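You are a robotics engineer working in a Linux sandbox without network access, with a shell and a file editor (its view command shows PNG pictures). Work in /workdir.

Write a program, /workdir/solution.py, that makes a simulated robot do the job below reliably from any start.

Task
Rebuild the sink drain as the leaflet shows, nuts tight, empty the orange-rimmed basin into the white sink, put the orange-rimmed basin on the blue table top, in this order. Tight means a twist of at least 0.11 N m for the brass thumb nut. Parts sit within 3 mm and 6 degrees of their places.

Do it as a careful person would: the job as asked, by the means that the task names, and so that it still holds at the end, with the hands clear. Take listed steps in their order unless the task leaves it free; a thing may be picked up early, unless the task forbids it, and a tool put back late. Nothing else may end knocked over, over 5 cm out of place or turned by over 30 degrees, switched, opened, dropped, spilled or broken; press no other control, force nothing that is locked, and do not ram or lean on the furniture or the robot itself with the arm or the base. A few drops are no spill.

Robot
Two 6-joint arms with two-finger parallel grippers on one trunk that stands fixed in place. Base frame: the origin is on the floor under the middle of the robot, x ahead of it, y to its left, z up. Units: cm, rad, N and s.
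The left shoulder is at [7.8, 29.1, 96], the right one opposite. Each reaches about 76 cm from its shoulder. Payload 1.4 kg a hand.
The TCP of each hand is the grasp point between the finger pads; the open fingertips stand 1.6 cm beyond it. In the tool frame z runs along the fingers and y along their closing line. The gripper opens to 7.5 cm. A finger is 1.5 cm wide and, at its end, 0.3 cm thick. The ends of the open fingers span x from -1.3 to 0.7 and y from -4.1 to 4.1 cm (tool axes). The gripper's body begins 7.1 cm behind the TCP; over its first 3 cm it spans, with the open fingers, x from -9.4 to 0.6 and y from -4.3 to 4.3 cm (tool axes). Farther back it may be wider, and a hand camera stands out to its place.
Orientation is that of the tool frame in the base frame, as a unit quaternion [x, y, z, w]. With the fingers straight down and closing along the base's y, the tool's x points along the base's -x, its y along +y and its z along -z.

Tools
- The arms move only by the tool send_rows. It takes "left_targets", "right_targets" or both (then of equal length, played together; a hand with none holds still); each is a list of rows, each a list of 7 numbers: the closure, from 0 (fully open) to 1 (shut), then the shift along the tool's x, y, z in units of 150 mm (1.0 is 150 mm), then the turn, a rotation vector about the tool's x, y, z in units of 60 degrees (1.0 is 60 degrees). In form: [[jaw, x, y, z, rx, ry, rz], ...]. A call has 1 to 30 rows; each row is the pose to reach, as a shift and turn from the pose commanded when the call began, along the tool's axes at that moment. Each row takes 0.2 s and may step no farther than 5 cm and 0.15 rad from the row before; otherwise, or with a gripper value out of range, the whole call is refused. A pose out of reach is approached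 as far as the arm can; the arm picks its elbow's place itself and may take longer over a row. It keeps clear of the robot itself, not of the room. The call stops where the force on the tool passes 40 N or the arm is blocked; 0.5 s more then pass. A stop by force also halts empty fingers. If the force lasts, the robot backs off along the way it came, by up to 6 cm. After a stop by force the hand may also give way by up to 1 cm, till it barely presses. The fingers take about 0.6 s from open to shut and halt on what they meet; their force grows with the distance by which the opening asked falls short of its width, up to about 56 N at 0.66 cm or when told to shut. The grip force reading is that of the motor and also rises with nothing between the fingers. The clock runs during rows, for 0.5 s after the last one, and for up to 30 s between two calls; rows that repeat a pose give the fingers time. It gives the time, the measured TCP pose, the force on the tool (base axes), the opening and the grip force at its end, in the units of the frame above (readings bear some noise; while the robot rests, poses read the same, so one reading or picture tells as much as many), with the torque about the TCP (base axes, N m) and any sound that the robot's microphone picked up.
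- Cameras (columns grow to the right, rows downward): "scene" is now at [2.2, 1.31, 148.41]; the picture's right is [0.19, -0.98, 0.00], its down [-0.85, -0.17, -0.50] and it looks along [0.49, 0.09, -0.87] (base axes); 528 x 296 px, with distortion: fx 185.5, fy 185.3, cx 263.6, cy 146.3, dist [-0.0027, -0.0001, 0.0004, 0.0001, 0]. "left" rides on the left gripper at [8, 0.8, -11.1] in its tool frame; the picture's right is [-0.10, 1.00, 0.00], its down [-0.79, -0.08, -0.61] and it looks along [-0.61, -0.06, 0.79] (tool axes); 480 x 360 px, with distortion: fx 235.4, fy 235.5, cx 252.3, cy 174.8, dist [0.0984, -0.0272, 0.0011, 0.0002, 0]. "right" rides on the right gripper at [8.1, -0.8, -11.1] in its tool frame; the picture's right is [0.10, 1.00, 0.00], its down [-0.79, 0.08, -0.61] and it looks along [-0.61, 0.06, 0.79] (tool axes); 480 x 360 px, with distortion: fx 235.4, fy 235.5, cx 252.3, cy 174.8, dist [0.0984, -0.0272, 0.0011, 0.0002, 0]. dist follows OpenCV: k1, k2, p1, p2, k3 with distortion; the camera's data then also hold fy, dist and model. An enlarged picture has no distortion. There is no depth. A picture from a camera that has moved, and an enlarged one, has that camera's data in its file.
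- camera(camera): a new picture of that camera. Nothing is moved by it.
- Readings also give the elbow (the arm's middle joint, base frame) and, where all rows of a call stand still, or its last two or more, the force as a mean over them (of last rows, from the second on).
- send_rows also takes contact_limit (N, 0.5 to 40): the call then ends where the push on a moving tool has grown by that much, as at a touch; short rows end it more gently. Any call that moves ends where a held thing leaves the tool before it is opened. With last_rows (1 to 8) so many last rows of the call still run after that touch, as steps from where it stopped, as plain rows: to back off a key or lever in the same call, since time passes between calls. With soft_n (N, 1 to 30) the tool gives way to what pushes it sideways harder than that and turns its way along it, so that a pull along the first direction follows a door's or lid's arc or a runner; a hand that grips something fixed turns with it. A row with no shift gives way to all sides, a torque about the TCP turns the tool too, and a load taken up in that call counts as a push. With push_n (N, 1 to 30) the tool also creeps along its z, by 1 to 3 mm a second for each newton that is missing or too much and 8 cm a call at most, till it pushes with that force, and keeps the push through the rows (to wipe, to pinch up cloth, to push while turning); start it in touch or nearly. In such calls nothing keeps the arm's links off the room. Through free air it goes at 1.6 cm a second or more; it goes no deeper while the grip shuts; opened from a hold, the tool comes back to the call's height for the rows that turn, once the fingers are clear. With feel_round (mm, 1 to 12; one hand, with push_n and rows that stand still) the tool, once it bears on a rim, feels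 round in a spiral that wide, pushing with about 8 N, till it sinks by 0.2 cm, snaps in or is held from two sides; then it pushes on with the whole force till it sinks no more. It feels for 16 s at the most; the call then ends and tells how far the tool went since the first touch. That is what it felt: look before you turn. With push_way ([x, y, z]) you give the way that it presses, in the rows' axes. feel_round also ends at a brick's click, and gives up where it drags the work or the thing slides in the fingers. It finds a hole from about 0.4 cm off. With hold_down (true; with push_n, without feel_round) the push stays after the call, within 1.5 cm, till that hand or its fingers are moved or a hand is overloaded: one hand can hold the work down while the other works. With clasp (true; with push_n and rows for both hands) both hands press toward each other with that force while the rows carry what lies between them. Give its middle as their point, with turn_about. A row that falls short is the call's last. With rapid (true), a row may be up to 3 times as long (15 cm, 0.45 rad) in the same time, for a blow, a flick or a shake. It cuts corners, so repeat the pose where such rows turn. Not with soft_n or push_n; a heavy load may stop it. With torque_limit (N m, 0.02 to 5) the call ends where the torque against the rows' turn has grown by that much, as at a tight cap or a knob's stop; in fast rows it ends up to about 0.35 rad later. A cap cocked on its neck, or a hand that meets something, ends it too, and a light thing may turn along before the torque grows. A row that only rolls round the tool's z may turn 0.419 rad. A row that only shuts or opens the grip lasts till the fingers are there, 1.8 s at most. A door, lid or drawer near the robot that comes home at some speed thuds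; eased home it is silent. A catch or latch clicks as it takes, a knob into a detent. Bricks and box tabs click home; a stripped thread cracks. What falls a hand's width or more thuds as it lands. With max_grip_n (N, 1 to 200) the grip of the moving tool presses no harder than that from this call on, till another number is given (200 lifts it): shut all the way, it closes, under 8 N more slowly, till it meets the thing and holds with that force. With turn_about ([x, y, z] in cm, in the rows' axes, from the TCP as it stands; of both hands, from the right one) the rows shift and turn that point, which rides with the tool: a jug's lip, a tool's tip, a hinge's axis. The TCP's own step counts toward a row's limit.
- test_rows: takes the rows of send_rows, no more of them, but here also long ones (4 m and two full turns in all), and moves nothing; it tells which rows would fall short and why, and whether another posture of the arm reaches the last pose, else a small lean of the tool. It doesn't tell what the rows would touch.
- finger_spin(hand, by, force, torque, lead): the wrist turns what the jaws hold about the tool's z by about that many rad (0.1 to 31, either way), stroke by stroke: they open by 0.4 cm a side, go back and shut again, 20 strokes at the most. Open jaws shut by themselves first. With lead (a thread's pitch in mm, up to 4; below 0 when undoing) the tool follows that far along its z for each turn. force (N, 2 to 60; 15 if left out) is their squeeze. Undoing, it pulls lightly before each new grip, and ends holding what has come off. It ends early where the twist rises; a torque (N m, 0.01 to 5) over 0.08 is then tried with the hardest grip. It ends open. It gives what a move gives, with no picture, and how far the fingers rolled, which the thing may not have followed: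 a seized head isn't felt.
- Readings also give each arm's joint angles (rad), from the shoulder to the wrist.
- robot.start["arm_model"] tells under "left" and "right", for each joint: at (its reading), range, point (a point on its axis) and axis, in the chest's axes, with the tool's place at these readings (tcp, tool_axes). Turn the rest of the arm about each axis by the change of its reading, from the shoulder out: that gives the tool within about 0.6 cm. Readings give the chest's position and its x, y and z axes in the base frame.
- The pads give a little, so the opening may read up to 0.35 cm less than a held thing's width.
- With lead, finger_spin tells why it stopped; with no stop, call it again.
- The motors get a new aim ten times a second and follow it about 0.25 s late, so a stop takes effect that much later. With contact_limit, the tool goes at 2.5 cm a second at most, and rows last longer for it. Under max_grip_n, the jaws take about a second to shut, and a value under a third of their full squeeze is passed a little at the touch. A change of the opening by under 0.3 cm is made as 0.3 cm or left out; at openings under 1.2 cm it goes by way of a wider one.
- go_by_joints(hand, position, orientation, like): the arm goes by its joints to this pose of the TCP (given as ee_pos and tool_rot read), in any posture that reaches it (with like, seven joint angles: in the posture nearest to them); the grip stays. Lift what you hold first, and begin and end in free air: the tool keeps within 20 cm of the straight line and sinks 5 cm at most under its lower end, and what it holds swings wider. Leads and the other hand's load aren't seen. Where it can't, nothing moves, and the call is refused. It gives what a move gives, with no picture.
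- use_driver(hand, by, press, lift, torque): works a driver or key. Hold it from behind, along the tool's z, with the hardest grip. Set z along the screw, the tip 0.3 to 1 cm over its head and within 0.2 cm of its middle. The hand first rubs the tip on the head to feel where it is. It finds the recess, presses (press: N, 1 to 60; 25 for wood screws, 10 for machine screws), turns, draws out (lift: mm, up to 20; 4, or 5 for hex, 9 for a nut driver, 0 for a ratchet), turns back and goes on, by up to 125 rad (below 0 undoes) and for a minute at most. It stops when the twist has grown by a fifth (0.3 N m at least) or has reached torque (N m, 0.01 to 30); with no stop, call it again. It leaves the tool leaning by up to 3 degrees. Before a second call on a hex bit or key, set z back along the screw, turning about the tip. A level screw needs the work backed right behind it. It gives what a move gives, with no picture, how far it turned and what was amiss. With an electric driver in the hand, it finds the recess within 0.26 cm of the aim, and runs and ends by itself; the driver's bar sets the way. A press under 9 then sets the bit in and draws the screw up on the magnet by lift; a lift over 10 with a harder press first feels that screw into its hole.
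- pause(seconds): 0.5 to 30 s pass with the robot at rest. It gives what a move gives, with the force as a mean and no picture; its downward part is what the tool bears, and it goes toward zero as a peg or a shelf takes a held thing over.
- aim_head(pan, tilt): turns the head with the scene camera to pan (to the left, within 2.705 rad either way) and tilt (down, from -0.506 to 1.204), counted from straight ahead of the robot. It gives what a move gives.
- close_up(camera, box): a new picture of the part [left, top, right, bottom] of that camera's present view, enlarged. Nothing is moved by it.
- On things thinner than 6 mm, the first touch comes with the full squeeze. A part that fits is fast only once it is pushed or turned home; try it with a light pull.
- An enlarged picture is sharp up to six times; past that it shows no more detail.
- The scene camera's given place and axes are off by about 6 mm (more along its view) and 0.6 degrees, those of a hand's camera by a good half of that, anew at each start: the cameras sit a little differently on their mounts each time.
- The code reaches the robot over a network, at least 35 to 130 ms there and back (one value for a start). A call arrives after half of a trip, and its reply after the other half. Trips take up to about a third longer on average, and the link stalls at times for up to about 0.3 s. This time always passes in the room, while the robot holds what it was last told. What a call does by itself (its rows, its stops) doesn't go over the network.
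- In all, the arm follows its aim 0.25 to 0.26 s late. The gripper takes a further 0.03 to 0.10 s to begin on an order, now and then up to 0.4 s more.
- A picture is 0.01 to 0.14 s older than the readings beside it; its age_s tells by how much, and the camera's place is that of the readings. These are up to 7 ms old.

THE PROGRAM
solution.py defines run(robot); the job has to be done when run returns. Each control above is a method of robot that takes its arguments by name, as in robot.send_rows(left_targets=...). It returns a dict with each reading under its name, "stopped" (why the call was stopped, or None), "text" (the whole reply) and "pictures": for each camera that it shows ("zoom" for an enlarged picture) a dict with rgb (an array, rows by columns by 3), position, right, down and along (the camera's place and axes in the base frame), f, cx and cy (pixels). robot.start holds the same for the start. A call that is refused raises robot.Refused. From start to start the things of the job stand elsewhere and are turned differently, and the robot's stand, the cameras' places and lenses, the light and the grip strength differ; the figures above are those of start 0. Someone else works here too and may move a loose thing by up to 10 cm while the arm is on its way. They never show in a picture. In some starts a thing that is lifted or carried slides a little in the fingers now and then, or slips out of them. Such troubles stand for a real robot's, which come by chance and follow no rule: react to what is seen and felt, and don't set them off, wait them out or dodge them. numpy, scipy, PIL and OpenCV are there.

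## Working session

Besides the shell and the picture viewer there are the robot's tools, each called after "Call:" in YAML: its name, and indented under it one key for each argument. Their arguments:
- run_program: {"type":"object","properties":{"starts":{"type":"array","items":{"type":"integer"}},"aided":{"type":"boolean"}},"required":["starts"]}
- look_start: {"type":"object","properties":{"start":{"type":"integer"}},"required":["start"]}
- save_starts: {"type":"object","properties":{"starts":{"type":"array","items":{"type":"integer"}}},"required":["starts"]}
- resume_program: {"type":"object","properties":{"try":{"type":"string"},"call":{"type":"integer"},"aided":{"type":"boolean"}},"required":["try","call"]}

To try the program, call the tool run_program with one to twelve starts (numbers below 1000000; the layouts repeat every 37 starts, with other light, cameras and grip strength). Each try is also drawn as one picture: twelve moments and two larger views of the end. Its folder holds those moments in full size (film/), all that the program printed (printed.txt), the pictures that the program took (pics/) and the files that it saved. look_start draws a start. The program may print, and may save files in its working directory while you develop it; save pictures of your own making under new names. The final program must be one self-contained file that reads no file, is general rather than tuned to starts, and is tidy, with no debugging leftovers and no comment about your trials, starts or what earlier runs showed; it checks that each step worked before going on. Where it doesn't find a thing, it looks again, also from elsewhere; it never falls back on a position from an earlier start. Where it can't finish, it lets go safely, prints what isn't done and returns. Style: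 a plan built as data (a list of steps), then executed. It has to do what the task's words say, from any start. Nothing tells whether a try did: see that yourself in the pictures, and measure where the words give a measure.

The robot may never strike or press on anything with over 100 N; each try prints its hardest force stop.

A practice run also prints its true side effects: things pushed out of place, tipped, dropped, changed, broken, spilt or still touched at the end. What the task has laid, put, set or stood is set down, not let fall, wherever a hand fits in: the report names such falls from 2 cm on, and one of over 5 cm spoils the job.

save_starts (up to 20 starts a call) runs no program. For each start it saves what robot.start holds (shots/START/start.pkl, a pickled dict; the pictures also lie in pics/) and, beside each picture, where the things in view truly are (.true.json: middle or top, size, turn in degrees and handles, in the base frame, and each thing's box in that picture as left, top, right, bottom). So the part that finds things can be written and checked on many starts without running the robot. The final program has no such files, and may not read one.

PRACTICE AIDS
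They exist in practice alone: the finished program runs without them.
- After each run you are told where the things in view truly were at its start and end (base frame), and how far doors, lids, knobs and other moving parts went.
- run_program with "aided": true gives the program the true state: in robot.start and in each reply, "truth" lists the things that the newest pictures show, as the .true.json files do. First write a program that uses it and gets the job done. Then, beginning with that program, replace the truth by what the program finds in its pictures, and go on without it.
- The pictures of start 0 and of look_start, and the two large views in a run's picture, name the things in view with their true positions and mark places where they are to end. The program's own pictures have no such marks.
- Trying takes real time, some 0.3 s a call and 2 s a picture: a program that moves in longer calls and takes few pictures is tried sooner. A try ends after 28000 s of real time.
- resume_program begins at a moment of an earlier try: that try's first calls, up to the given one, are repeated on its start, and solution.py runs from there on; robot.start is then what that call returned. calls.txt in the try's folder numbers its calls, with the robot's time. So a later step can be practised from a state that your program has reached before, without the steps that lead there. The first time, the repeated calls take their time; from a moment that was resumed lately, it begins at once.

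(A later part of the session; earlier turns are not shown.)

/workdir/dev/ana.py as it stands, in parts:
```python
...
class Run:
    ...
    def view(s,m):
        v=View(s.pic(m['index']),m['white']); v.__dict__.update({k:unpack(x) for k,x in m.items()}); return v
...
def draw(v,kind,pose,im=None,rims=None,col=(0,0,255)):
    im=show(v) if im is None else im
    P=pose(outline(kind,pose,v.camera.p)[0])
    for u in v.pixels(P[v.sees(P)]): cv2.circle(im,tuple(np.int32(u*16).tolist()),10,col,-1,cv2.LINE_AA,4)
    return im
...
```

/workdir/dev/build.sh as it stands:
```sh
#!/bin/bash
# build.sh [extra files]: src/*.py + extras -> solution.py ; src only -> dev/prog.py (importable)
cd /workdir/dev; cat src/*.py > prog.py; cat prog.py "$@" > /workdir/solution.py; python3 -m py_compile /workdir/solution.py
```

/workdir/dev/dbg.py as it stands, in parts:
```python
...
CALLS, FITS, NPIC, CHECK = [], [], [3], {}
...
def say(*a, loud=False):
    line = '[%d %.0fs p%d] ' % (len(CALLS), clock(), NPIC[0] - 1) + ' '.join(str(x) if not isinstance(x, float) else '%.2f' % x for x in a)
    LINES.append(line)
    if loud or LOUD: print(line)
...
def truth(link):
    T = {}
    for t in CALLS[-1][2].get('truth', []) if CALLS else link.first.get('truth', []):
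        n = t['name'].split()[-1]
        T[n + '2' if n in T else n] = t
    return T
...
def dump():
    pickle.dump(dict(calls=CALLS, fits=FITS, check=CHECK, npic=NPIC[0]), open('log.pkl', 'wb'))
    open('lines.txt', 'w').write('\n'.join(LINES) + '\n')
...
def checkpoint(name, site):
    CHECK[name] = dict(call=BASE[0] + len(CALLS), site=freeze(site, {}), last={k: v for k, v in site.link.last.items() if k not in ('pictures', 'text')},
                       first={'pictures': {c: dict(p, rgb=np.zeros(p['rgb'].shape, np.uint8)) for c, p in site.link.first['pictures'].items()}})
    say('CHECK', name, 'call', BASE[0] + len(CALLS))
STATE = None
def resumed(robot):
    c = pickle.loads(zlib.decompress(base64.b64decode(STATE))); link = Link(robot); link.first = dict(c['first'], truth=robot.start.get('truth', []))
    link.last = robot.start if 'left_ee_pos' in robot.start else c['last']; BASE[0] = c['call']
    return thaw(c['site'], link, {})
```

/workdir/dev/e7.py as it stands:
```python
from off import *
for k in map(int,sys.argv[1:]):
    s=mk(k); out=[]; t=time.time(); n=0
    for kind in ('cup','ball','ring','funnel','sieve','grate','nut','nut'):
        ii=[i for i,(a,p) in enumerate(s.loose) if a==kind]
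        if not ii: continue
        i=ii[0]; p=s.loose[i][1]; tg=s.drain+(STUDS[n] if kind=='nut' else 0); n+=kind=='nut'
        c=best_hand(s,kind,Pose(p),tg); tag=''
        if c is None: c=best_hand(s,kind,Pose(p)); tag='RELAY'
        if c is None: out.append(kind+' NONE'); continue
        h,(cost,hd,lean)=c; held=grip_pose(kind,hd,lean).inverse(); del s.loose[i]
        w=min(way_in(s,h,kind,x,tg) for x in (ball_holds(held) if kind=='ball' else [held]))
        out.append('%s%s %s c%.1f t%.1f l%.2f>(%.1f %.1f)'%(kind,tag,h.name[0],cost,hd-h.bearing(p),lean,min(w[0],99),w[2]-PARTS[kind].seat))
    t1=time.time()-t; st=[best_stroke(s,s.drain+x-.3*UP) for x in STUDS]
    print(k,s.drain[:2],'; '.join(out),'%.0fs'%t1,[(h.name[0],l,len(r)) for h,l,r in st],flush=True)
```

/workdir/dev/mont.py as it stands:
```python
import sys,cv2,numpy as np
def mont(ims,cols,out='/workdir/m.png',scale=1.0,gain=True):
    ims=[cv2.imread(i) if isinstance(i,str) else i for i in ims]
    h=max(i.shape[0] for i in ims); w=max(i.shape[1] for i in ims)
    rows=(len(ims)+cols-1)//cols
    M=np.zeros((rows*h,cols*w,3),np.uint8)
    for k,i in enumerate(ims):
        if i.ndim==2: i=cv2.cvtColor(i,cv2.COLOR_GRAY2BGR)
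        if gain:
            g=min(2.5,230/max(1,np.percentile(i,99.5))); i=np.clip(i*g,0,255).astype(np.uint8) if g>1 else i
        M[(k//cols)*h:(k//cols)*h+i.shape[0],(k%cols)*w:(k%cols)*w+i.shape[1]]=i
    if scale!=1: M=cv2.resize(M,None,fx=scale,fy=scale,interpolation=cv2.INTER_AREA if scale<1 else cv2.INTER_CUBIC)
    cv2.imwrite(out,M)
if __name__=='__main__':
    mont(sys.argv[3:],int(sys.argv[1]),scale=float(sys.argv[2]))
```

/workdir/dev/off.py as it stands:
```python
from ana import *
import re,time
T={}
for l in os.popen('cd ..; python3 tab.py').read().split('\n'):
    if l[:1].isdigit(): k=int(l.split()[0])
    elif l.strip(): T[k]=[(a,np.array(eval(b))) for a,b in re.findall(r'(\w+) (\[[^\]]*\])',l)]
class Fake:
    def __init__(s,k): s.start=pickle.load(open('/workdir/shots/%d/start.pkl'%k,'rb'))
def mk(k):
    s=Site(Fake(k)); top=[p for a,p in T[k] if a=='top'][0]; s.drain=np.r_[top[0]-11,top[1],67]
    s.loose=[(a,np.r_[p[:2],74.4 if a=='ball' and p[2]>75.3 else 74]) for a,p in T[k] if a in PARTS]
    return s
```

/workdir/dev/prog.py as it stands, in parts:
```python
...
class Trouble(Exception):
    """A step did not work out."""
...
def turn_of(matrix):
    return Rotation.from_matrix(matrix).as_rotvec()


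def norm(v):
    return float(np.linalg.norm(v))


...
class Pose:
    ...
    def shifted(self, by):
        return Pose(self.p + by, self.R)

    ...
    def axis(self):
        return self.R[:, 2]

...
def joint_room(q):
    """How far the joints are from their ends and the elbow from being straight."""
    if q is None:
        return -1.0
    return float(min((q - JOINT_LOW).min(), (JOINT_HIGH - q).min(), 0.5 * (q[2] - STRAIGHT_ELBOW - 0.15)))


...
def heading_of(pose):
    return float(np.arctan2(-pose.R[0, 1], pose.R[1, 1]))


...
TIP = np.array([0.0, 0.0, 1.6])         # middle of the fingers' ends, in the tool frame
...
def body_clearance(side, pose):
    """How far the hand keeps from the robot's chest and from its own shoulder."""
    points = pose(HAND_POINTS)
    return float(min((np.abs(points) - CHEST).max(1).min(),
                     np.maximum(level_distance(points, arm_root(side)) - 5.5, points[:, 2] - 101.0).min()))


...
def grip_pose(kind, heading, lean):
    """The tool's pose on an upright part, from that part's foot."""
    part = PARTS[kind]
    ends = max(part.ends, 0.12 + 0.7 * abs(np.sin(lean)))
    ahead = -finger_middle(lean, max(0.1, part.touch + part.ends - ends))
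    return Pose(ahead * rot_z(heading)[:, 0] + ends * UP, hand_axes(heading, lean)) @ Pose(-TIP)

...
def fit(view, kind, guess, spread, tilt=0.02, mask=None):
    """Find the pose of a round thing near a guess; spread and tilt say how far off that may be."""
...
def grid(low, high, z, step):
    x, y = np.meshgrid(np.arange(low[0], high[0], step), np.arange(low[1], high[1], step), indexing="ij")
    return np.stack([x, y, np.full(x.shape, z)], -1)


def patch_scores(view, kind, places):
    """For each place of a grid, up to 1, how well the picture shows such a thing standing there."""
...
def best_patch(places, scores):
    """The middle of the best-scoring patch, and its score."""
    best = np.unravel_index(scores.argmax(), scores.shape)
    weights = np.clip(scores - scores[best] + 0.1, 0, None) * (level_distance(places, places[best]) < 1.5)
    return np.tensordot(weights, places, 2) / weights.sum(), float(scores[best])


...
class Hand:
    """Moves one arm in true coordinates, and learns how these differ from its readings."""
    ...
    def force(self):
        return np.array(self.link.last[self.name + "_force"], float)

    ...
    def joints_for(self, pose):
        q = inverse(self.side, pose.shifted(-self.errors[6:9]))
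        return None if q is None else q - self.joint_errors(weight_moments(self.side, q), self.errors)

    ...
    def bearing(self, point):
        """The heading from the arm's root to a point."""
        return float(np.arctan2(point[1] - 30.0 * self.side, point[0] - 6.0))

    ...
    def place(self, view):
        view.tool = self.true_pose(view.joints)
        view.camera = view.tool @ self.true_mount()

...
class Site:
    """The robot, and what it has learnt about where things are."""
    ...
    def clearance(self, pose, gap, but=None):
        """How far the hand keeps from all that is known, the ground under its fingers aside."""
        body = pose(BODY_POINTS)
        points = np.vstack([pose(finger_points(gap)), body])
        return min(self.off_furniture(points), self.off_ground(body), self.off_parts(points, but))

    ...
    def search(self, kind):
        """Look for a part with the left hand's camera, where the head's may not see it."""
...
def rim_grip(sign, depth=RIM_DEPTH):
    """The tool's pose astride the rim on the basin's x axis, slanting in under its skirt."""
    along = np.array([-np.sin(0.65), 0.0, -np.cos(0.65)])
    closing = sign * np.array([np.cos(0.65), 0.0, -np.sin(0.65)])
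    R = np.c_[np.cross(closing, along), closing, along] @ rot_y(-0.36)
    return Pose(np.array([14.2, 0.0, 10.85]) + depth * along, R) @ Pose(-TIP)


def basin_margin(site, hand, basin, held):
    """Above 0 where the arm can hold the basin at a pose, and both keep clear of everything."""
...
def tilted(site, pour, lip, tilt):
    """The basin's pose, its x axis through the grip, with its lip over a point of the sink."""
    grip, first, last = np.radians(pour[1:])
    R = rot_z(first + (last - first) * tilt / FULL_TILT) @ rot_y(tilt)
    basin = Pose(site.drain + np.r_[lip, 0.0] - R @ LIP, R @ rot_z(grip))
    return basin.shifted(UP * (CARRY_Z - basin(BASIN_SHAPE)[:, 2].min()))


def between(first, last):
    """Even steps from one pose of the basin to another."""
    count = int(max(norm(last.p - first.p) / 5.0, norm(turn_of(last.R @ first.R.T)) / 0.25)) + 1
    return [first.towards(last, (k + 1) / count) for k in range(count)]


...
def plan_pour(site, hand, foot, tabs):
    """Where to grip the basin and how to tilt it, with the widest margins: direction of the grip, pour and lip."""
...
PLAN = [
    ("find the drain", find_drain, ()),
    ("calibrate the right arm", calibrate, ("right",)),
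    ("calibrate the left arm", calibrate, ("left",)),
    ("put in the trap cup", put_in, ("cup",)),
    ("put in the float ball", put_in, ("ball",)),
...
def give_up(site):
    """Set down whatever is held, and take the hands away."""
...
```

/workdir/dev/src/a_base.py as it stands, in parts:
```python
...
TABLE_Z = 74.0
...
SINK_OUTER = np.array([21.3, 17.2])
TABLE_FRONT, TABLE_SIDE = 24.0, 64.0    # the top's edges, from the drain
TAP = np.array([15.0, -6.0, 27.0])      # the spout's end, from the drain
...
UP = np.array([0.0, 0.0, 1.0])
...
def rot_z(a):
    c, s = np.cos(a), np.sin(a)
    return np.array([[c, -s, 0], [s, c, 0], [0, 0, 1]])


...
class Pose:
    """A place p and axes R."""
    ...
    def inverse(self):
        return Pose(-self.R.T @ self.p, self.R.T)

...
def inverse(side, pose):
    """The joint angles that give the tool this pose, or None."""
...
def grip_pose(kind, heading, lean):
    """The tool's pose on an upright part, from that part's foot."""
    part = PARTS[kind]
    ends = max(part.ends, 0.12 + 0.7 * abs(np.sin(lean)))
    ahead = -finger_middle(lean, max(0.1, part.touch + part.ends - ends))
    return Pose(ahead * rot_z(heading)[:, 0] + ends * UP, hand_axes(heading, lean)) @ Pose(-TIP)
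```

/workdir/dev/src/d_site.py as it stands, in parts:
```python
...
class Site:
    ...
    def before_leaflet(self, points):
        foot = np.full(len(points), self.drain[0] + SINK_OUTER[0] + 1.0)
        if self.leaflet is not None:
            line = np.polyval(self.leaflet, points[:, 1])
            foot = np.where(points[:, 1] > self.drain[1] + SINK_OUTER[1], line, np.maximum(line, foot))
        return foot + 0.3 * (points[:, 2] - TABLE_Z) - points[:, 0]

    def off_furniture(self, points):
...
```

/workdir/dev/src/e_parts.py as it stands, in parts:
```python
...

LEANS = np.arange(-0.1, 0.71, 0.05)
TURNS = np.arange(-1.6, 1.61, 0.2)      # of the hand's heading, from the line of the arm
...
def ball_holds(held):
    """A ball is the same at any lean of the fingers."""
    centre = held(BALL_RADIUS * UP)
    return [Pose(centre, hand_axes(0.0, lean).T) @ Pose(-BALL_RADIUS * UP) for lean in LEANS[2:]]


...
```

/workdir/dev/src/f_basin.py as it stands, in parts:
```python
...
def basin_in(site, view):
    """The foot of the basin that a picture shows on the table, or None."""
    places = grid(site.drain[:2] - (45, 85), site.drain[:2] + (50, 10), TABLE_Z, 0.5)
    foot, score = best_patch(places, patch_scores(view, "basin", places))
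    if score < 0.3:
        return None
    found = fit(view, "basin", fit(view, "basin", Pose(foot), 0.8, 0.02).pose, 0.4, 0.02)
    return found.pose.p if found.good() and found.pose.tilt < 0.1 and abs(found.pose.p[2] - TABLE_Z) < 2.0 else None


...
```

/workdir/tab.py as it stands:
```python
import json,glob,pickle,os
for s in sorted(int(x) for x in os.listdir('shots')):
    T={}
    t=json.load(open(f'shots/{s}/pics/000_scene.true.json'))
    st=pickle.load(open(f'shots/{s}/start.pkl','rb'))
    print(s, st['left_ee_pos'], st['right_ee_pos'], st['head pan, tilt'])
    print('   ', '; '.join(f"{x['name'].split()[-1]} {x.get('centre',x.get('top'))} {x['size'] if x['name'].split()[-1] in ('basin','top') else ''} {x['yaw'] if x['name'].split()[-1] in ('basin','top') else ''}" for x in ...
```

```bash
cd /workdir; python3 tab.py | cut -c1-330
```

```text
0 [29.26, 16.11, 101.19] [25.92, -8.52, 101.19] [0.192, 1.052]
    cup [64.1, 19.7, 76.0]  ; ball [30.8, 36.5, 75.1]  ; ring [29.9, 20.9, 74.4]  ; funnel [47.2, 20.6, 75.7]  ; sieve [38.4, 21.5, 74.7]  ; grate [49.3, 35.0, 75.1]  ; nut [24.2, 40.1, 74.7]  ; nut [38.5, 33.7, 74.7]  ; basin [51.3, -41.6, 79.8] [32.0, 30.7, 11.6] -43.0; top [57.9, -5.0, 74.0] [128.0, 70.0] -90.0; rest [30.9, 2
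1 [25.6, 47.2, 101.08] [25.75, -9.02, 101.22] [0.183, 1.051]
    cup [49.6, 16.8, 76.0]  ; ball [44.6, 33.5, 75.1]  ; ring [40.5, 25.5, 74.4]  ; funnel [58.5, 22.4, 75.7]  ; sieve [39.5, 48.7, 74.7]  ; grate [55.4, 37.0, 75.1]  ; nut [36.7, 35.5, 74.7]  ; nut [31.3, 21.0, 74.7]  ; basin [52.6, -47.5, 79.8] [32.0, 30.7, 11.6] -40.0; top [57.9, -5.0, 74.0] [128.0, 70.0] -90.0; rest [30.9, 2
2 [26.57, 45.55, 101.03] [25.36, -10.09, 101.17] [0.082, 1.045]
    cup [28.4, 18.5, 76.0]  ; ball [53.4, 11.5, 75.5]  ; ring [36.3, 16.5, 74.4]  ; funnel [62.3, 20.3, 75.7]  ; sieve [44.2, 22.7, 74.7]  ; grate [55.5, 43.1, 75.1]  ; nut [33.5, 41.5, 74.7]  ; nut [42.6, 39.2, 74.7]  ; basin [50.1, -48.1, 79.8] [32.0, 30.7, 11.6] -15.0; top [62.9, -5.0, 74.0] [128.0, 70.0] -90.0; rest [35.9, 2
3 [22.43, 49.99, 101.08] [26.81, -3.87, 101.14] [-0.068, 1.056]
    cup [61.6, 38.9, 76.0]  ; ball [43.9, 42.9, 75.1]  ; ring [54.0, 30.4, 74.4]  ; funnel [24.5, 49.0, 75.7]  ; sieve [41.6, 29.7, 74.7]  ; grate [59.8, 49.7, 75.1]  ; nut [32.6, 47.4, 74.7]  ; nut [49.5, 44.8, 74.7]  ; basin [44.4, -35.7, 79.8] [32.0, 30.7, 11.6] 111.0; top [57.9, 5.0, 74.0] [128.0, 70.0] -90.0; rest [30.9, 38
4 [26.43, 46.28, 101.13] [25.51, -9.88, 101.16] [0.086, 1.038]
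    cup [56.4, 34.2, 76.0]  ; ball [45.9, 13.2, 75.1]  ; ring [46.3, 44.1, 74.4]  ; funnel [44.8, 26.6, 75.7]  ; sieve [32.5, 15.2, 74.7]  ; grate [60.1, 22.5, 75.1]  ; nut [47.2, 35.8, 74.7]  ; nut [39.4, 17.9, 74.7]  ; basin [55.3, -51.2, 79.8] [32.0, 30.7, 11.6] 28.0; top [62.9, -10.0, 74.0] [128.0, 70.0] -90.0; rest [35.9, 2
5 [27.91, 43.58, 100.97] [27.68, -18.66, 101.21] [0.007, 1.059]
    cup [34.7, 16.7, 76.0]  ; ball [27.0, 5.7, 75.5]  ; ring [31.8, 34.3, 74.4]  ; funnel [60.0, 8.3, 75.7]  ; sieve [43.3, 15.4, 74.7]  ; grate [53.9, 32.7, 75.1]  ; nut [62.5, 19.3, 74.7]  ; nut [44.9, 44.2, 74.7]  ; basin [45.0, -53.5, 79.8] [32.0, 30.7, 11.6] -60.0; top [57.9, -10.0, 74.0] [128.0, 70.0] -90.0; rest [30.9, 23
6 [29.14, 16.3, 101.2] [26.85, -4.65, 101.19] [-0.023, 1.115]
    cup [31.9, 49.8, 76.0]  ; ball [23.9, 38.1, 75.1]  ; ring [48.7, 24.8, 74.4]  ; funnel [40.1, 26.7, 75.7]  ; sieve [35.2, 36.7, 74.7]  ; grate [48.1, 38.2, 75.1]  ; nut [25.5, 25.2, 74.7]  ; nut [28.4, 42.3, 74.7]  ; basin [46.9, -40.9, 79.8] [32.0, 30.7, 11.6] 22.0; top [52.9, 0.0, 74.0] [128.0, 70.0] -90.0; rest [25.9, 33.
7 [29.29, 16.16, 101.21] [26.0, -8.2, 101.21] [0.236, 1.08]
    cup [32.1, 36.2, 76.0]  ; ball [26.1, 39.7, 75.1]  ; ring [36.5, 44.6, 74.4]  ; funnel [48.6, 17.5, 75.7]  ; sieve [40.2, 27.4, 74.7]  ; grate [56.2, 32.9, 75.1]  ; nut [26.4, 27.8, 74.7]  ; nut [34.4, 20.4, 74.7]  ; basin [47.0, -46.1, 79.8] [32.0, 30.7, 11.6] -157.0; top [57.9, -5.0, 74.0] [128.0, 70.0] -90.0; rest [30.9, 
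8 [30.39, 13.89, 101.24] [25.26, -10.38, 101.18] [-0.042, 1.052]
    cup [39.6, 29.0, 76.0]  ; ball [35.4, 18.0, 75.1]  ; ring [26.7, 24.0, 74.4]  ; funnel [53.6, 18.7, 75.7]  ; sieve [24.1, 42.1, 74.7]  ; grate [40.0, 43.8, 75.1]  ; nut [47.2, 21.2, 74.7]  ; nut [40.2, 23.4, 74.7]  ; basin [41.0, -43.5, 79.8] [32.0, 30.7, 11.6] -162.0; top [52.9, 0.0, 74.0] [128.0, 70.0] -90.0; rest [25.9, 3
9 [26.51, 6.74, 101.23] [31.96, -23.14, 101.2] [0.051, 1.152]
    cup [20.7, 32.9, 76.0]  ; ball [20.3, 12.1, 75.1]  ; ring [27.4, 11.5, 74.4]  ; funnel [45.1, 24.1, 75.7]  ; sieve [40.5, 10.3, 74.7]  ; grate [36.8, 36.1, 75.1]  ; nut [25.2, 19.5, 74.7]  ; nut [27.7, 27.3, 74.7]  ; basin [43.7, -50.5, 79.8] [32.0, 30.7, 11.6] 29.0; top [47.9, -10.0, 74.0] [128.0, 70.0] -90.0; rest [20.9, 2
10 [19.71, 52.44, 101.11] [27.1, -3.08, 101.18] [-0.012, 1.052]
    cup [28.2, 44.1, 76.0]  ; ball [35.2, 42.8, 75.1]  ; ring [35.8, 29.5, 74.4]  ; funnel [52.5, 29.6, 75.7]  ; sieve [36.3, 53.8, 74.7]  ; grate [53.5, 40.1, 75.1]  ; nut [26.6, 55.2, 74.7]  ; nut [50.3, 48.9, 74.7]  ; basin [46.2, -35.4, 79.8] [32.0, 30.7, 11.6] -70.0; top [52.9, 5.0, 74.0] [128.0, 70.0] -90.0; rest [25.9, 38
11 [25.96, 46.25, 100.84] [25.44, -9.97, 101.14] [0.201, 1.089]
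    cup [32.4, 35.2, 76.0]  ; ball [21.4, 16.0, 75.1]  ; ring [50.1, 42.0, 74.4]  ; funnel [27.3, 15.7, 75.7]  ; sieve [43.0, 12.0, 74.7]  ; grate [49.3, 21.6, 75.1]  ; nut [23.1, 32.2, 74.7]  ; nut [33.9, 19.5, 74.7]  ; basin [52.9, -44.6, 79.8] [32.0, 30.7, 11.6] 176.0; top [52.9, -10.0, 74.0] [128.0, 70.0] -90.0; rest [25.9, 
12 [22.08, 49.94, 101.27] [27.15, -2.52, 101.1] [-0.044, 1.066]
    cup [57.8, 35.9, 76.0]  ; ball [28.5, 23.5, 75.1]  ; ring [35.1, 31.4, 74.4]  ; funnel [46.5, 37.9, 75.7]  ; sieve [45.9, 29.3, 74.7]  ; grate [52.1, 50.9, 75.1]  ; nut [33.7, 52.6, 74.7]  ; nut [34.3, 48.8, 74.7]  ; basin [50.9, -34.2, 79.8] [32.0, 30.7, 11.6] -34.0; top [62.9, 5.0, 74.0] [128.0, 70.0] -90.0; rest [35.9, 38
13 [32.97, 31.69, 101.21] [26.77, -4.98, 101.12] [0.019, 1.049]
    cup [52.0, 47.1, 76.0]  ; ball [36.5, 46.5, 75.1]  ; ring [33.4, 29.6, 74.4]  ; funnel [48.5, 24.7, 75.7]  ; sieve [28.7, 49.1, 74.7]  ; grate [46.1, 36.5, 75.1]  ; nut [43.2, 54.4, 74.7]  ; nut [36.5, 37.6, 74.7]  ; basin [46.2, -32.8, 79.8] [32.0, 30.7, 11.6] -13.0; top [57.9, 5.0, 74.0] [128.0, 70.0] -90.0; rest [30.9, 38
14 [32.52, 22.45, 101.18] [26.15, -7.97, 101.18] [0.019, 1.063]
    cup [42.6, 25.5, 76.0]  ; ball [57.8, 50.6, 75.1]  ; ring [28.1, 26.0, 74.4]  ; funnel [50.8, 24.5, 75.7]  ; sieve [30.7, 50.3, 74.7]  ; grate [41.9, 36.2, 75.1]  ; nut [35.1, 25.4, 74.7]  ; nut [42.0, 52.8, 74.7]  ; basin [53.6, -36.3, 79.8] [32.0, 30.7, 11.6] 169.0; top [57.9, 0.0, 74.0] [128.0, 70.0] -90.0; rest [30.9, 33
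15 [26.34, 45.67, 100.9] [29.77, -14.9, 101.17] [0.248, 1.093]
    cup [48.3, 17.0, 76.0]  ; ball [29.2, 20.1, 75.1]  ; ring [35.9, 27.4, 74.4]  ; funnel [57.2, 25.3, 75.7]  ; sieve [48.2, 30.7, 74.7]  ; grate [30.6, 39.7, 75.1]  ; nut [47.6, 23.7, 74.7]  ; nut [42.2, 13.6, 74.7]  ; basin [41.6, -46.2, 79.8] [32.0, 30.7, 11.6] -156.0; top [52.9, -5.0, 74.0] [128.0, 70.0] -90.0; rest [25.9, 
16 [27.18, 44.62, 101.02] [30.33, -13.94, 101.16] [-0.04, 0.885]
    cup [45.8, 27.8, 76.0]  ; ring [43.2, 17.7, 74.4]  ; funnel [51.7, 12.4, 75.7]  ; sieve [43.5, 38.7, 74.7]  ; grate [56.6, 23.1, 75.1]  ; nut [31.8, 8.4, 74.7]  ; nut [58.3, 32.9, 74.7]  ; basin [52.6, -47.2, 79.8] [32.0, 30.7, 11.6] -164.0; top [62.9, -10.0, 74.0] [128.0, 70.0] -90.0; rest [35.9, 23.0, 74.2]  
17 [29.65, 15.38, 101.21] [29.87, -14.79, 101.19] [0.075, 1.066]
    cup [39.5, 50.1, 76.0]  ; ball [26.2, 3.9, 75.5]  ; ring [30.2, 19.0, 74.4]  ; funnel [45.5, 19.9, 75.7]  ; sieve [58.5, 16.5, 74.7]  ; grate [54.1, 40.6, 75.1]  ; nut [50.8, 26.8, 74.7]  ; nut [37.0, 13.5, 74.7]  ; basin [48.8, -46.6, 79.8] [32.0, 30.7, 11.6] -20.0; top [57.9, -5.0, 74.0] [128.0, 70.0] -90.0; rest [30.9, 28
18 [31.72, 23.6, 101.22] [26.84, -5.07, 101.21] [-0.077, 1.086]
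    cup [33.6, 33.3, 76.0]  ; ball [25.0, 48.6, 75.1]  ; ring [48.1, 29.6, 74.4]  ; funnel [37.4, 49.8, 75.7]  ; sieve [33.8, 41.2, 74.7]  ; grate [52.4, 44.2, 75.1]  ; nut [20.9, 37.7, 74.7]  ; nut [40.7, 36.3, 74.7]  ; basin [39.5, -34.0, 79.8] [32.0, 30.7, 11.6] -17.0; top [52.9, 5.0, 74.0] [128.0, 70.0] -90.0; rest [25.9, 38
19 [25.73, 9.0, 101.22] [25.34, -9.98, 101.2] [0.159, 1.119]
    cup [24.3, 34.7, 76.0]  ; ball [34.0, 28.9, 75.1]  ; ring [23.6, 14.4, 74.4]  ; funnel [33.7, 11.1, 75.7]  ; sieve [47.5, 17.4, 74.7]  ; grate [48.3, 38.4, 75.1]  ; nut [29.6, 40.9, 74.7]  ; nut [21.3, 8.4, 74.7]  ; basin [44.2, -48.0, 79.8] [32.0, 30.7, 11.6] -124.0; top [52.9, -10.0, 74.0] [128.0, 70.0] -90.0; rest [25.9, 
```

```bash
cd /workdir/dev; cat > e8.py <<'E'
from off import *
s=mk(18); h=s.hands['left']
p=[p for a,p in s.loose if a=='nut'][0]; print(p)
for lean in (-.4,-.3,-.2,-.1,0,.1,.2):
    row=[]
    for t in np.arange(-2,2.01,.4):
        pose=grip_pose('nut',h.bearing(p)+t,lean).shifted(p); q=h.joints_for(pose)
        row.append('%5.2f/%4.1f/%4.1f'%(joint_room(q),body_clearance(1,pose),s.clearance(pose,3.2,p)))
    print('%4.1f'%lean,' '.join(row))
E
python3 e8.py; grep -n "keep-out\|keeps clear\|itself" -r /workdir/runs/025*/lines.txt | head
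```

```text
[20.9 37.7 74. ]
-0.4  0.24/-1.7/ 3.9  0.43/-0.4/ 1.4  0.59/ 1.7/ 0.3  0.72/ 2.0/ 0.5  0.80/ 2.0/ 0.3  0.82/ 2.0/ 1.6  0.80/ 0.8/ 1.7  0.72/-1.0/ 1.8  0.59/-1.9/ 1.7  0.43/-2.8/ 3.4  0.24/-4.5/ 4.5
-0.3  0.21/-1.7/ 3.8  0.38/-0.7/ 1.7  0.53/ 1.2/ 1.3  0.64/ 1.6/ 1.4  0.71/ 1.6/ 1.3  0.73/ 1.6/ 1.7  0.71/ 0.4/ 2.4  0.64/-1.2/ 2.6  0.53/-1.9/ 2.4  0.38/-3.1/ 3.5  0.21/-4.2/ 5.0
-0.2  0.21/-1.8/ 3.9  0.34/-1.0/ 2.8  0.47/ 0.7/ 1.9  0.56/ 1.1/ 2.4  0.62/ 1.1/ 1.9  0.64/ 1.1/ 2.8  0.62/-0.0/ 3.1  0.56/-1.4/ 3.2  0.47/-1.8/ 3.0  0.34/-3.6/ 4.2  0.21/-3.9/ 5.7
-0.1  0.21/-1.8/ 4.4  0.31/-1.3/ 3.5  0.41/ 0.2/ 2.8  0.48/ 0.4/ 3.1  0.53/ 0.4/ 2.8  0.54/ 0.4/ 3.7  0.53/-0.5/ 3.5  0.48/-1.6/ 4.0  0.41/-1.7/ 3.4  0.31/-3.3/ 4.3  0.21/-3.8/ 6.2
 0.0  0.23/-1.8/ 4.9  0.29/-1.6/ 3.9  0.35/-0.4/ 3.6  0.40/-0.3/ 3.7  0.43/-0.3/ 3.5  0.45/-0.3/ 4.0  0.43/-1.0/ 4.1  0.40/-1.8/ 4.6  0.35/-1.9/ 4.1  0.29/-2.8/ 4.6  0.23/-3.9/ 6.7
 0.1  0.20/-1.9/ 5.3  0.28/-1.9/ 4.3  0.31/-1.0/ 4.1  0.33/-1.2/ 4.3  0.34/-1.2/ 4.1  0.35/-1.2/ 4.3  0.34/-1.4/ 4.6  0.33/-2.0/ 4.8  0.31/-2.1/ 4.6  0.28/-2.4/ 4.8  0.20/-3.3/ 6.5
 0.2  0.09/-1.9/ 5.6  0.28/-2.3/ 4.9  0.27/-1.5/ 4.8  0.26/-2.1/ 5.1  0.25/-2.1/ 4.7  0.25/-2.1/ 5.0  0.25/-2.1/ 5.2  0.26/-2.3/ 5.0  0.27/-2.0/ 4.6  0.28/-2.1/ 5.2  0.09/-2.7/ 5.6
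```

```bash
cd /workdir/dev; python3 - <<'E'
import re
p='src/a_base.py'; s=open(p).read()
s=s.replace("""    ends = max(part.ends, 0.12 + 0.7 * abs(np.sin(lean)))
""","""    ends = max(part.ends + 2.4 * max(0.0, part.touch - 0.5) * max(0.0, -lean), 0.12 + 0.7 * abs(np.sin(lean)))
""")
open(p,'w').write(s)
p='src/e_parts.py'; s=open(p).read()
s=s.replace("LEANS = np.arange(-0.1, 0.71, 0.05)","LEANS = np.r_[-0.35, -0.25, -0.15, np.arange(-0.05, 0.71, 0.05)]")
s=s.replace("for lean in LEANS[2:]]","for lean in LEANS[4:]]")
open(p,'w').write(s)
E
./build.sh; python3 e7.py 18 9
cat > e9.py <<'E'
from off import *
Y={}
for l in os.popen('cd ..; python3 tab.py').read().split('\n'):
    if l[:1].isdigit(): k=int(l.split()[0])
    elif l.strip(): Y[k]=float(re.search(r'basin \[[^\]]*\] \[[^\]]*\] (\S+);',l).group(1))
for k in (map(int,sys.argv[1:]) if sys.argv[1:] else range(20)):
    s=mk(k); h=s.hands['right']; b=np.r_[[p for a,p in T[k] if a=='basin'][0][:2],74]; t=time.time()
    try:
        yaw,pour,lip=plan_pour(s,h,b,np.radians(Y[k])); held=rim_grip(pour[0]).inverse(); place=Pose(b,rot_z(yaw)); lifted=place.shifted(4*UP)
        m=[basin_margin(s,h,p,held) for p in [place,lifted]+between(lifted,tilted(s,pour,lip,0))+[tilted(s,pour,lip,x) for x in np.arange(0.2,1.71,.25)]]
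        print(k,s.drain[:2],b[:2],Y[k],'yaw %.0f'%np.degrees(yaw),pour,lip,'%.1fs'%(time.time()-t),np.array(m))
    except Trouble as e: print(k,s.drain[:2],b[:2],Y[k],e)
E
python3 e9.py
```

```text
18 [41.9  5. ] cup l c0.1 t-0.0 l0.35>(0.1 0.1); ball l c0.1 t0.6 l0.30>(0.9 3.0); ring l c0.1 t-0.0 l0.35>(0.1 0.1); funnel l c0.0 t-0.0 l0.35>(0.0 0.1); sieve l c0.0 t-0.0 l0.35>(0.0 0.1); grate l c0.1 t0.4 l0.35>(0.0 0.1); nut l c2.3 t-0.0 l-0.25>(0.1 0.1); nut l c0.0 t-0.0 l0.35>(0.0 0.1) 5s [('l', 0.22, 29), ('l', 0.3, 29)]
9 [ 36.9 -10. ] cup l c2.7 t-0.6 l-0.05>(0.9 1.2); ball r c0.0 t0.2 l0.35>(0.9 3.0); ring l c0.1 t-0.4 l0.35>(0.0 0.1); funnel l c0.0 t-0.0 l0.35>(0.0 0.1); sieve r c0.1 t0.6 l0.35>(0.0 0.1); grate l c0.1 t0.2 l0.35>(0.0 0.1); nut r c0.0 t-0.0 l0.35>(0.0 0.1); nut l c0.2 t-1.0 l0.35>(0.0 0.1) 5s [('l', 0.22, 29), ('l', 0.3, 27)]
0 [46.9 -5. ] [ 51.3 -41.6] -43.0 yaw -128 (-1, -90, -45, -45) (5, 5) 0.3s [0.34 0.42 0.47 0.53 0.42 0.31 0.25 0.23 0.24 0.32 0.36 0.36 0.34 0.3  0.26 0.24 0.24 0.27 0.35 0.22]
1 [46.9 -5. ] [ 52.6 -47.5] -40.0 yaw -128 (-1, -90, -45, -45) (5, 5) 0.4s [0.25 0.33 0.39 0.45 0.5  0.44 0.32 0.24 0.23 0.24 0.32 0.36 0.36 0.34 0.3  0.26 0.24 0.24 0.27 0.35 0.22]
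2 [51.9 -5. ] [ 50.1 -48.1] -15.0 yaw -137 (-1, -90, -45, -45) (-4, 0) 0.4s [0.52 0.6  0.6  0.59 0.51 0.44 0.37 0.32 0.27 0.26 0.28 0.27 0.26 0.3  0.29 0.31 0.35 0.45 0.42 0.27]
3 [46.9  5. ] [ 44.4 -35.7] 111.0 yaw -137 (-1, -90, -45, -45) (5, -5) 0.4s [0.35 0.36 0.36 0.36 0.35 0.3  0.29 0.33 0.35 0.35 0.36 0.34 0.3  0.26 0.24 0.24 0.27 0.35 0.22]
4 [ 51.9 -10. ] [ 55.3 -51.2] 28.0 yaw 164 (-1, -90, -45, -45) (-4, 5) 0.3s [0.4  0.48 0.58 0.5  0.41 0.35 0.3  0.28 0.27 0.29 0.27 0.27 0.27 0.26 0.3  0.29 0.31 0.35 0.45 0.42 0.27]
5 [ 46.9 -10. ] [ 45.  -53.5] -60.0 yaw -154 (-1, -90, -60, -60) (5, -5) 0.3s [0.41 0.41 0.41 0.4  0.4  0.4  0.32 0.26 0.24 0.24 0.26 0.33 0.26 0.23 0.22 0.24 0.28 0.36 0.42 0.24]
6 [41.9  0. ] [ 46.9 -40.9] 22.0 yaw -120 (-1, -90, -45, -45) (5, -5) 0.3s [0.29 0.37 0.44 0.47 0.39 0.36 0.33 0.27 0.25 0.27 0.27 0.2  0.27 0.27 0.29 0.34 0.44 0.42 0.27]
7 [46.9 -5. ] [ 47.  -46.1] -157.0 yaw -120 (-1, -90, -45, -45) (5, 5) 0.3s [0.52 0.51 0.6  0.56 0.52 0.48 0.4  0.31 0.28 0.29 0.36 0.36 0.36 0.34 0.3  0.26 0.24 0.24 0.27 0.35 0.22]
8 [41.9  0. ] [ 41.  -43.5] -162.0 yaw -120 (-1, -90, -45, -45) (5, -5) 0.3s [0.45 0.52 0.36 0.32 0.3  0.3  0.3  0.22 0.2  0.25 0.25 0.2  0.27 0.27 0.29 0.34 0.44 0.42 0.27]
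9 [ 36.9 -10. ] [ 43.7 -50.5] 29.0 yaw 155 (1, -120, -82, -82) (5, 5) 0.4s [0.18 0.26 0.27 0.19 0.17 0.2  0.2  0.2  0.22 0.2  0.2  0.21 0.18 0.16 0.36 0.5  0.5  0.43 0.37 0.27 0.08]
10 [41.9  5. ] [ 46.2 -35.4] -70.0 yaw -120 (-1, -90, -30, -30) (5, 5) 0.4s [0.34 0.42 0.49 0.45 0.38 0.36 0.33 0.28 0.28 0.3  0.3  0.24 0.17 0.31 0.36 0.34 0.35 0.39 0.42 0.24]
11 [ 41.9 -10. ] [ 52.9 -44.6] 176.0 the arm cannot pour from where the basin stands
12 [51.9  5. ] [ 50.9 -34.2] -34.0 yaw 86 (1, -120, -52, -52) (5, 5) 0.3s [0.39 0.36 0.42 0.47 0.5  0.48 0.38 0.28 0.28 0.28 0.38 0.47 0.47 0.47 0.49 0.54 0.59 0.6  0.6  0.52 0.32]
13 [46.9  5. ] [ 46.2 -32.8] -13.0 yaw 129 (1, -120, -52, -52) (5, 5) 0.3s [0.51 0.51 0.46 0.43 0.41 0.4  0.3  0.26 0.28 0.29 0.29 0.3  0.3  0.43 0.59 0.6  0.6  0.6  0.58 0.24]
14 [46.9  0. ] [ 53.6 -36.3] 169.0 yaw -128 (-1, -90, -45, -45) (5, 0) 0.3s [0.18 0.26 0.34 0.42 0.39 0.28 0.23 0.22 0.24 0.33 0.36 0.34 0.3  0.26 0.24 0.24 0.27 0.35 0.22]
15 [41.9 -5. ] [ 41.6 -46.2] -156.0 yaw -120 (-1, -90, -45, -45) (5, 0) 0.3s [0.52 0.59 0.44 0.36 0.32 0.3  0.3  0.28 0.21 0.21 0.26 0.25 0.2  0.27 0.27 0.29 0.34 0.44 0.42 0.27]
16 [ 51.9 -10. ] [ 52.6 -47.2] -164.0 yaw -128 (-1, -90, -45, -45) (-4, 5) 0.3s [0.52 0.52 0.6  0.6  0.6  0.51 0.47 0.39 0.32 0.3  0.3  0.27 0.26 0.3  0.29 0.31 0.35 0.45 0.42 0.27]
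17 [46.9 -5. ] [ 48.8 -46.6] -20.0 yaw -137 (-1, -90, -45, -45) (5, 5) 0.3s [0.5  0.58 0.6  0.57 0.53 0.5  0.39 0.29 0.26 0.28 0.35 0.36 0.36 0.34 0.3  0.26 0.24 0.24 0.27 0.35 0.22]
18 [41.9  5. ] [ 39.5 -34. ] -17.0 yaw -111 (-1, -90, -30, -30) (5, 5) 0.4s [0.25 0.36 0.36 0.34 0.3  0.3  0.3  0.3  0.29 0.26 0.23 0.2  0.17 0.31 0.36 0.34 0.35 0.39 0.42 0.24]
19 [ 41.9 -10. ] [ 44.2 -48. ] -124.0 yaw -163 (-1, -90, -45, -45) (5, 5) 0.2s [0.42 0.42 0.27 0.27 0.27 0.21 0.16 0.14 0.16 0.21 0.22 0.21 0.2  0.27 0.27 0.29 0.34 0.44 0.42 0.27]
```

Call:
look_start:
  start: 11

```text
clock: 0.0
left_ee_pos: [25.96, 46.25, 100.84]
left_tool_rot: [0.001, 1.0, 0.007, 0.0]
left_force: [-0.2, 0.1, 0.0]
left_wrist_torque: [-0.01, -0.01, -0.01]
left_finger_gap: 7.5
left_grasp_force: 0.1
left_joint angles: [-0.581, 0.075, 0.0, 1.635, 1.424, 1.583, -0.583]
left_elbow: [9.4, 32.2, 122.31]
right_ee_pos: [25.44, -9.97, 101.14]
right_tool_rot: [-0.001, 1.0, -0.002, 0.001]
right_force: [0.1, 1.1, 0.9]
right_wrist_torque: [0.01, 0.01, -0.03]
right_finger_gap: 7.5
right_grasp_force: 0.1
right_joint angles: [0.7, 0.159, 0.0, 1.529, 1.456, 1.574, 0.7]
right_elbow: [10.7, -26.01, 122.09]
chest position: [-0.0, 0.02, 96.02]
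chest axes: [[1.0, -0.0004, 0.0], [0.0004, 1.0, 0.0], [0.0, 0.0, 1.0]]
head pan, tilt: [0.201, 1.089]
pictures: runs/027_start11/pics/000_scene.png, runs/027_start11/pics/000_right.png, runs/027_start11/pics/000_left.png
```

View /workdir/runs/027_start11/pics/000_scene.png

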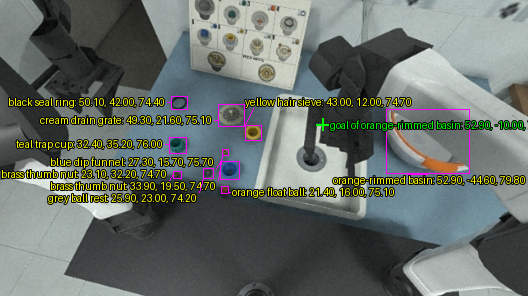

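```bash
cd /workdir/dev; python3 ana.py 26.11 "3:9" 3 0.9; ls /workdir/runs/026_start11 /workdir/runs/026_start11/*/ | head -60
```

```text
/workdir/runs/026_start11:
calls.txt
film
film.png
lines.txt
log.pkl
pics
printed.txt
solution.py

/workdir/runs/026_start11/film/:
00_0s.png
01_9s.png
02_9s.png
03_10s.png
04_10s.png
05_11s.png
06_11s.png
07_11s.png
08_11s.png
09_11s.png
10_11s.png
11_11s.png

/workdir/runs/026_start11/pics/:
000_left.json
000_left.png
000_right.json
000_right.png
000_scene.json
000_scene.png
005_scene.json
005_scene.png
006_zoom.json
006_zoom.png
007_scene.json
007_scene.png
008_zoom.json
008_zoom.png
009_scene.json
009_scene.png
010_zoom.json
010_zoom.png
011_scene.json
011_scene.png
012_zoom.json
012_zoom.png
```

View /workdir/m.png

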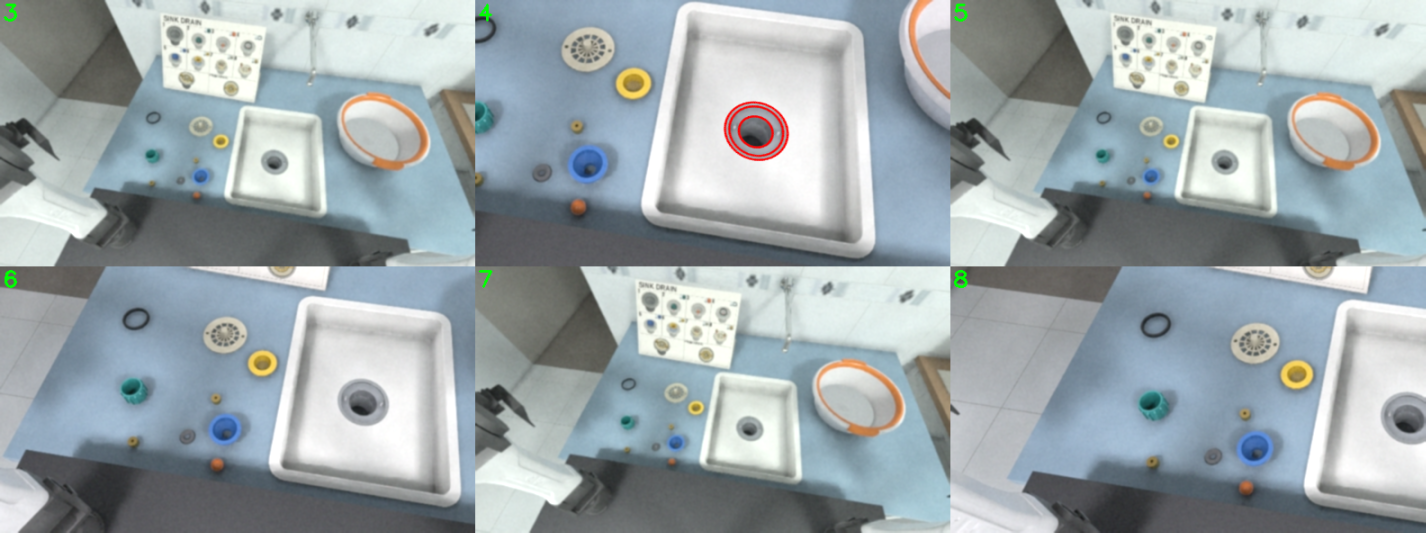

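```bash
cd /workdir/dev; python3 - <<'E'
p='src/d_site.py'; s=open(p).read()
s=s.replace("""        return foot + 0.3 * (points[:, 2] - TABLE_Z) - points[:, 0]
""","""        foot = np.where(points[:, 1] > self.drain[1], foot + 0.3 * (points[:, 2] - TABLE_Z), self.drain[0] + TABLE_BACK)
        return foot - points[:, 0]
""")
open(p,'w').write(s)
p='src/a_base.py'; s=open(p).read()
s=s.replace("TABLE_FRONT, TABLE_SIDE = 24.0, 64.0    # the top's edges, from the drain","TABLE_FRONT, TABLE_BACK, TABLE_SIDE = 24.0, 45.0, 64.0      # the top's edges, from the drain")
open(p,'w').write(s)
E
./build.sh; python3 e9.py 9 11 14 | cut -c1-200
cat > e10.py <<'E'
from off import *
for k in (0,2,3,5,9,11,14,16,17,19):
    R=Run('26.%d'%k); s=mk(k); d0=s.drain; s.drain=d=R.check['d']['site'][3]['drain']
    v=R.view(R.fits[-1]['view']); places = grid(s.drain[:2] - (45, 85), s.drain[:2] + (50, 10), TABLE_Z, 0.5)
    foot, score = best_patch(places, patch_scores(v, "basin", places)); tr_=np.r_[[p for a,p in T[k] if a=='basin'][0][:2],74]+d-d0
    f=fit(v, "basin", Pose(foot), 0.8, 0.02); g=fit(v,'basin',f.pose,.4,.02); h=fit(v,'basin',Pose(foot),(.8,.8,.3),.01)
    print(k,'%.2f'%score,foot-tr_,*['| %s %.2f %.2f %.2f'%(x.pose.p-tr_,x.support,x.seen,x.pose.tilt) for x in (f,g,h)])
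    if k==16: cv2.imwrite('/workdir/m.png',cv2.resize(draw(v,'basin',g.pose),None,fx=2,fy=2))
E
python3 e10.py
```

```text
9 [ 36.9 -10. ] [ 43.7 -50.5] 29.0 yaw 155 (1, -120, -82, -82) (5, 5) 0.4s [0.26 0.26 0.27 0.19 0.17 0.2  0.2  0.2  0.22 0.2  0.2  0.21 0.18 0.16 0.36 0.5  0.5  0.43 0.37 0.27 0.08]
11 [ 41.9 -10. ] [ 52.9 -44.6] 176.0 yaw -137 (-1, -90, -45, -45) (5, 5) 0.4s [0.52 0.6  0.6  0.4  0.25 0.2  0.2  0.22 0.2  0.26 0.27 0.27 0.2  0.27 0.27 0.29 0.34 0.44 0.42 0.27]
14 [46.9  0. ] [ 53.6 -36.3] 169.0 yaw -128 (-1, -90, -45, -45) (5, 0) 0.5s [0.52 0.6  0.6  0.54 0.39 0.28 0.23 0.22 0.24 0.33 0.36 0.34 0.3  0.26 0.24 0.24 0.27 0.35 0.22]
0 0.82 [-0.65  0.35  0.  ] | [-0.55  0.39  0.02] 0.95 1.00 0.00 | [-0.54  0.38  0.01] 0.95 1.00 0.00 | [-0.54  0.37  0.01] 0.95 1.00 0.00
2 0.84 [-0.2  -0.14  0.  ] | [-1.    0.6   1.41] 0.95 1.00 0.02 | [-1.04  0.64  1.45] 0.95 1.00 0.02 | [-0.89  0.49  1.28] 0.96 1.00 0.02
3 0.93 [0.5  0.28 0.  ] | [0.3  0.41 0.11] 0.95 1.00 0.01 | [0.3  0.41 0.12] 0.95 1.00 0.01 | [0.33 0.39 0.09] 0.95 1.00 0.01
5 0.81 [-0.12  1.    0.  ] | [ 0.2   0.56 -0.57] 0.95 1.00 0.01 | [ 0.21  0.54 -0.58] 0.96 1.00 0.01 | [ 0.16  0.61 -0.51] 0.96 1.00 0.01
9 0.84 [-0.3   0.46  0.  ] | [-0.26  0.46 -0.05] 0.96 1.00 0.00 | [-0.27  0.47 -0.04] 0.95 1.00 0.00 | [-0.27  0.47 -0.04] 0.96 1.00 0.00
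11 0.79 [-0.74 -0.26  0.  ] | [-1.1   0.33  0.77] 0.96 1.00 0.01 | [-1.13  0.37  0.81] 0.96 1.00 0.01 | [-1.02  0.25  0.68] 0.96 1.00 0.01
14 0.89 [ 0.3 -0.2  0. ] | [-0.53  0.49  1.31] 0.98 1.00 0.01 | [-0.57  0.53  1.35] 0.98 1.00 0.01 | [-0.39  0.39  1.15] 0.98 1.00 0.01
16 0.81 [ 0.28 -0.5  -0.  ] | [-1.16  0.62  2.05] 0.96 1.00 0.01 | [-1.23  0.7   2.13] 0.97 1.00 0.01 | [ 0.29 -0.45  0.61] 0.76 1.00 0.03
17 0.82 [-0.71  0.63 -0.  ] | [-0.61  0.5  -0.29] 0.96 1.00 0.01 | [-0.61  0.49 -0.3 ] 0.96 1.00 0.01 | [-0.62  0.52 -0.27] 0.96 1.00 0.01
19 0.83 [ 0.52 -0.28  0.  ] | [-0.28  0.6   1.48] 0.98 1.00 0.01 | [-0.32  0.65  1.53] 0.98 1.00 0.01 | [-0.14  0.43  1.3 ] 0.98 1.00 0.01
```

```bash
cd /workdir/dev; sed -i 's/abs(found.pose.p\[2\] - TABLE_Z) < 2.0 else None/abs(found.pose.p[2] - TABLE_Z) < 3.5 else None/' src/f_basin.py
cat > wrap.py <<'E'

# ---- logging wrappers
def short(x):
    if isinstance(x, Site): return ''
    if isinstance(x, Hand): return x.name[0].upper()
    if isinstance(x, View): return 'p%s' % x.index
    if isinstance(x, Pose): return 'P%s t%.2f' % (x.p, x.tilt)
    if isinstance(x, float): return '%.2f' % x
    if isinstance(x, (tuple, list)): return '(' + ' '.join(short(v) for v in x[:6]) + ')'
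    if callable(x): return 'f'
    return str(x)
CUR = ['']
def tt():
    t = truth(None) if CALLS else {}
    return ' '.join('%s%s y%s t%s' % (n, np.array(t[n]['centre']), t[n]['yaw'], t[n]['tilt']) for n in t if n.rstrip('2') == CUR[0])
def logged(name, before=False):
    f = globals()[name]
    def g(*a, **k):
        if before: say('>', name, *[short(x) for x in a])
        t = time.process_time(); r = f(*a, **k); t = time.process_time() - t
        say('<', name, *([] if before else [short(x) for x in a]), '=', short(r), '(%.1fs)' % t if t > 1 else '', tt())
        return r
    globals()[name] = g
for _n in 'take lower_in let_go set_aside feel_in grip_basin release_basin'.split(): logged(_n, True)
for _n in 'best_hand sight_part sight_drain is_seated best_stroke plan_pour basin_in find_basin sight_rim find_studs find_holes'.split(): logged(_n)
def _tinit(self, *a):
    Exception.__init__(self, *a); say('TROUBLE', *a, tt())
Trouble.__init__ = _tinit
def method(cls, name, text):
    f = getattr(cls, name)
    def g(self, *a, **k):
        r = f(self, *a, **k); say(name, text(self, r, *a), tt()); return r
    setattr(cls, name, g)
def heldtxt(h): return '' if h.load is None else 'held %s ax%s' % ((h.pose() @ h.held).p, np.degrees((h.pose() @ h.held).axis[:2]).round(1))
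method(Hand, 'creep', lambda h, r, *a: '%s tip %s miss %s F %s gap %.2f %s' % (h.name[0], h.pose()(TIP), r, h.force.round(0), h.gap, heldtxt(h)))
method(Hand, 'bear', lambda h, r, *a: '%s miss %s %.3f sag %s F %s gap %.2f %s' % (r, a[0].p - h.pose().p, norm(turn_of(a[0].R @ h.pose().R.T)), h.sag, h.force.round(0), h.gap, heldtxt(h)))
method(Hand, 'set_gap', lambda h, r, *a: '%s %.2f -> %.2f %.0fN' % (h.name[0], a[0], h.gap, h.grip_force))
method(Hand, 'calibrate', lambda h, r, *a: '%s n%d %s %s' % (h.name[0], len(h.sightings), np.degrees(h.errors[:6]).round(1), h.errors[6:9]))
method(Hand, 'find_tips', lambda h, r, *a: '%s %s' % (r, h.tip_in_camera is not None and h.mount(h.tip_in_camera)))
method(Site, 'survey', lambda s, r, *a: ' '.join('%s%s' % (k, p[:2].round(1)) for k, p in s.loose))
_sh = sight_held
def sight_held(hand, view):
    old = hand.held; _sh(hand, view); say('sight_held p%s moved %s' % (view.index, hand.held.p - old.p), heldtxt(hand), 'yaw %.1f' % np.degrees((hand.pose() @ hand.held).yaw), tt())
_follow = Hand.follow
def follow(self, poses, speed=12.0, rest=0, **o):
    r = _follow(self, poses, speed, rest, **o)
    if 'torque_limit' in o: say('stroke', r, 'heading %.2f gap %.2f grip %.0f T %s F %s z %.2f' % (heading_of(self.pose()), self.gap, self.grip_force, self.link.last[self.name + '_wrist_torque'], self.force.round(0), self.pose()(TIP)[2]), tt())
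    return r
Hand.follow = follow
STEPS = None
STATE_NAME = None
def run(robot):
    try:
        site = Site(robot) if STATE is None else resumed(robot)
        first = 0 if STATE is None else int(STATE_NAME)
        for k, (name, step, arguments) in enumerate(PLAN):
            if k < first or STEPS is not None and k not in STEPS: continue
            checkpoint(str(k), site); say('=====', name)
            CUR[0] = arguments[0] if step is put_in else 'nut' if step is tighten else 'basin' if 'basin' in name else ''
            try: step(site, *arguments)
            except Trouble as trouble:
                say('FAILED', name, trouble, loud=True); dump(); give_up(site); return
            dump()
        say('DONE', loud=True)
    except Exception:
        say(traceback.format_exc()[-900:], loud=True)
    finally: dump()
E
echo "STEPS = range(8)" > s1.py; ./build.sh dbg.py wrap.py s1.py
```

```text
(no output)
```

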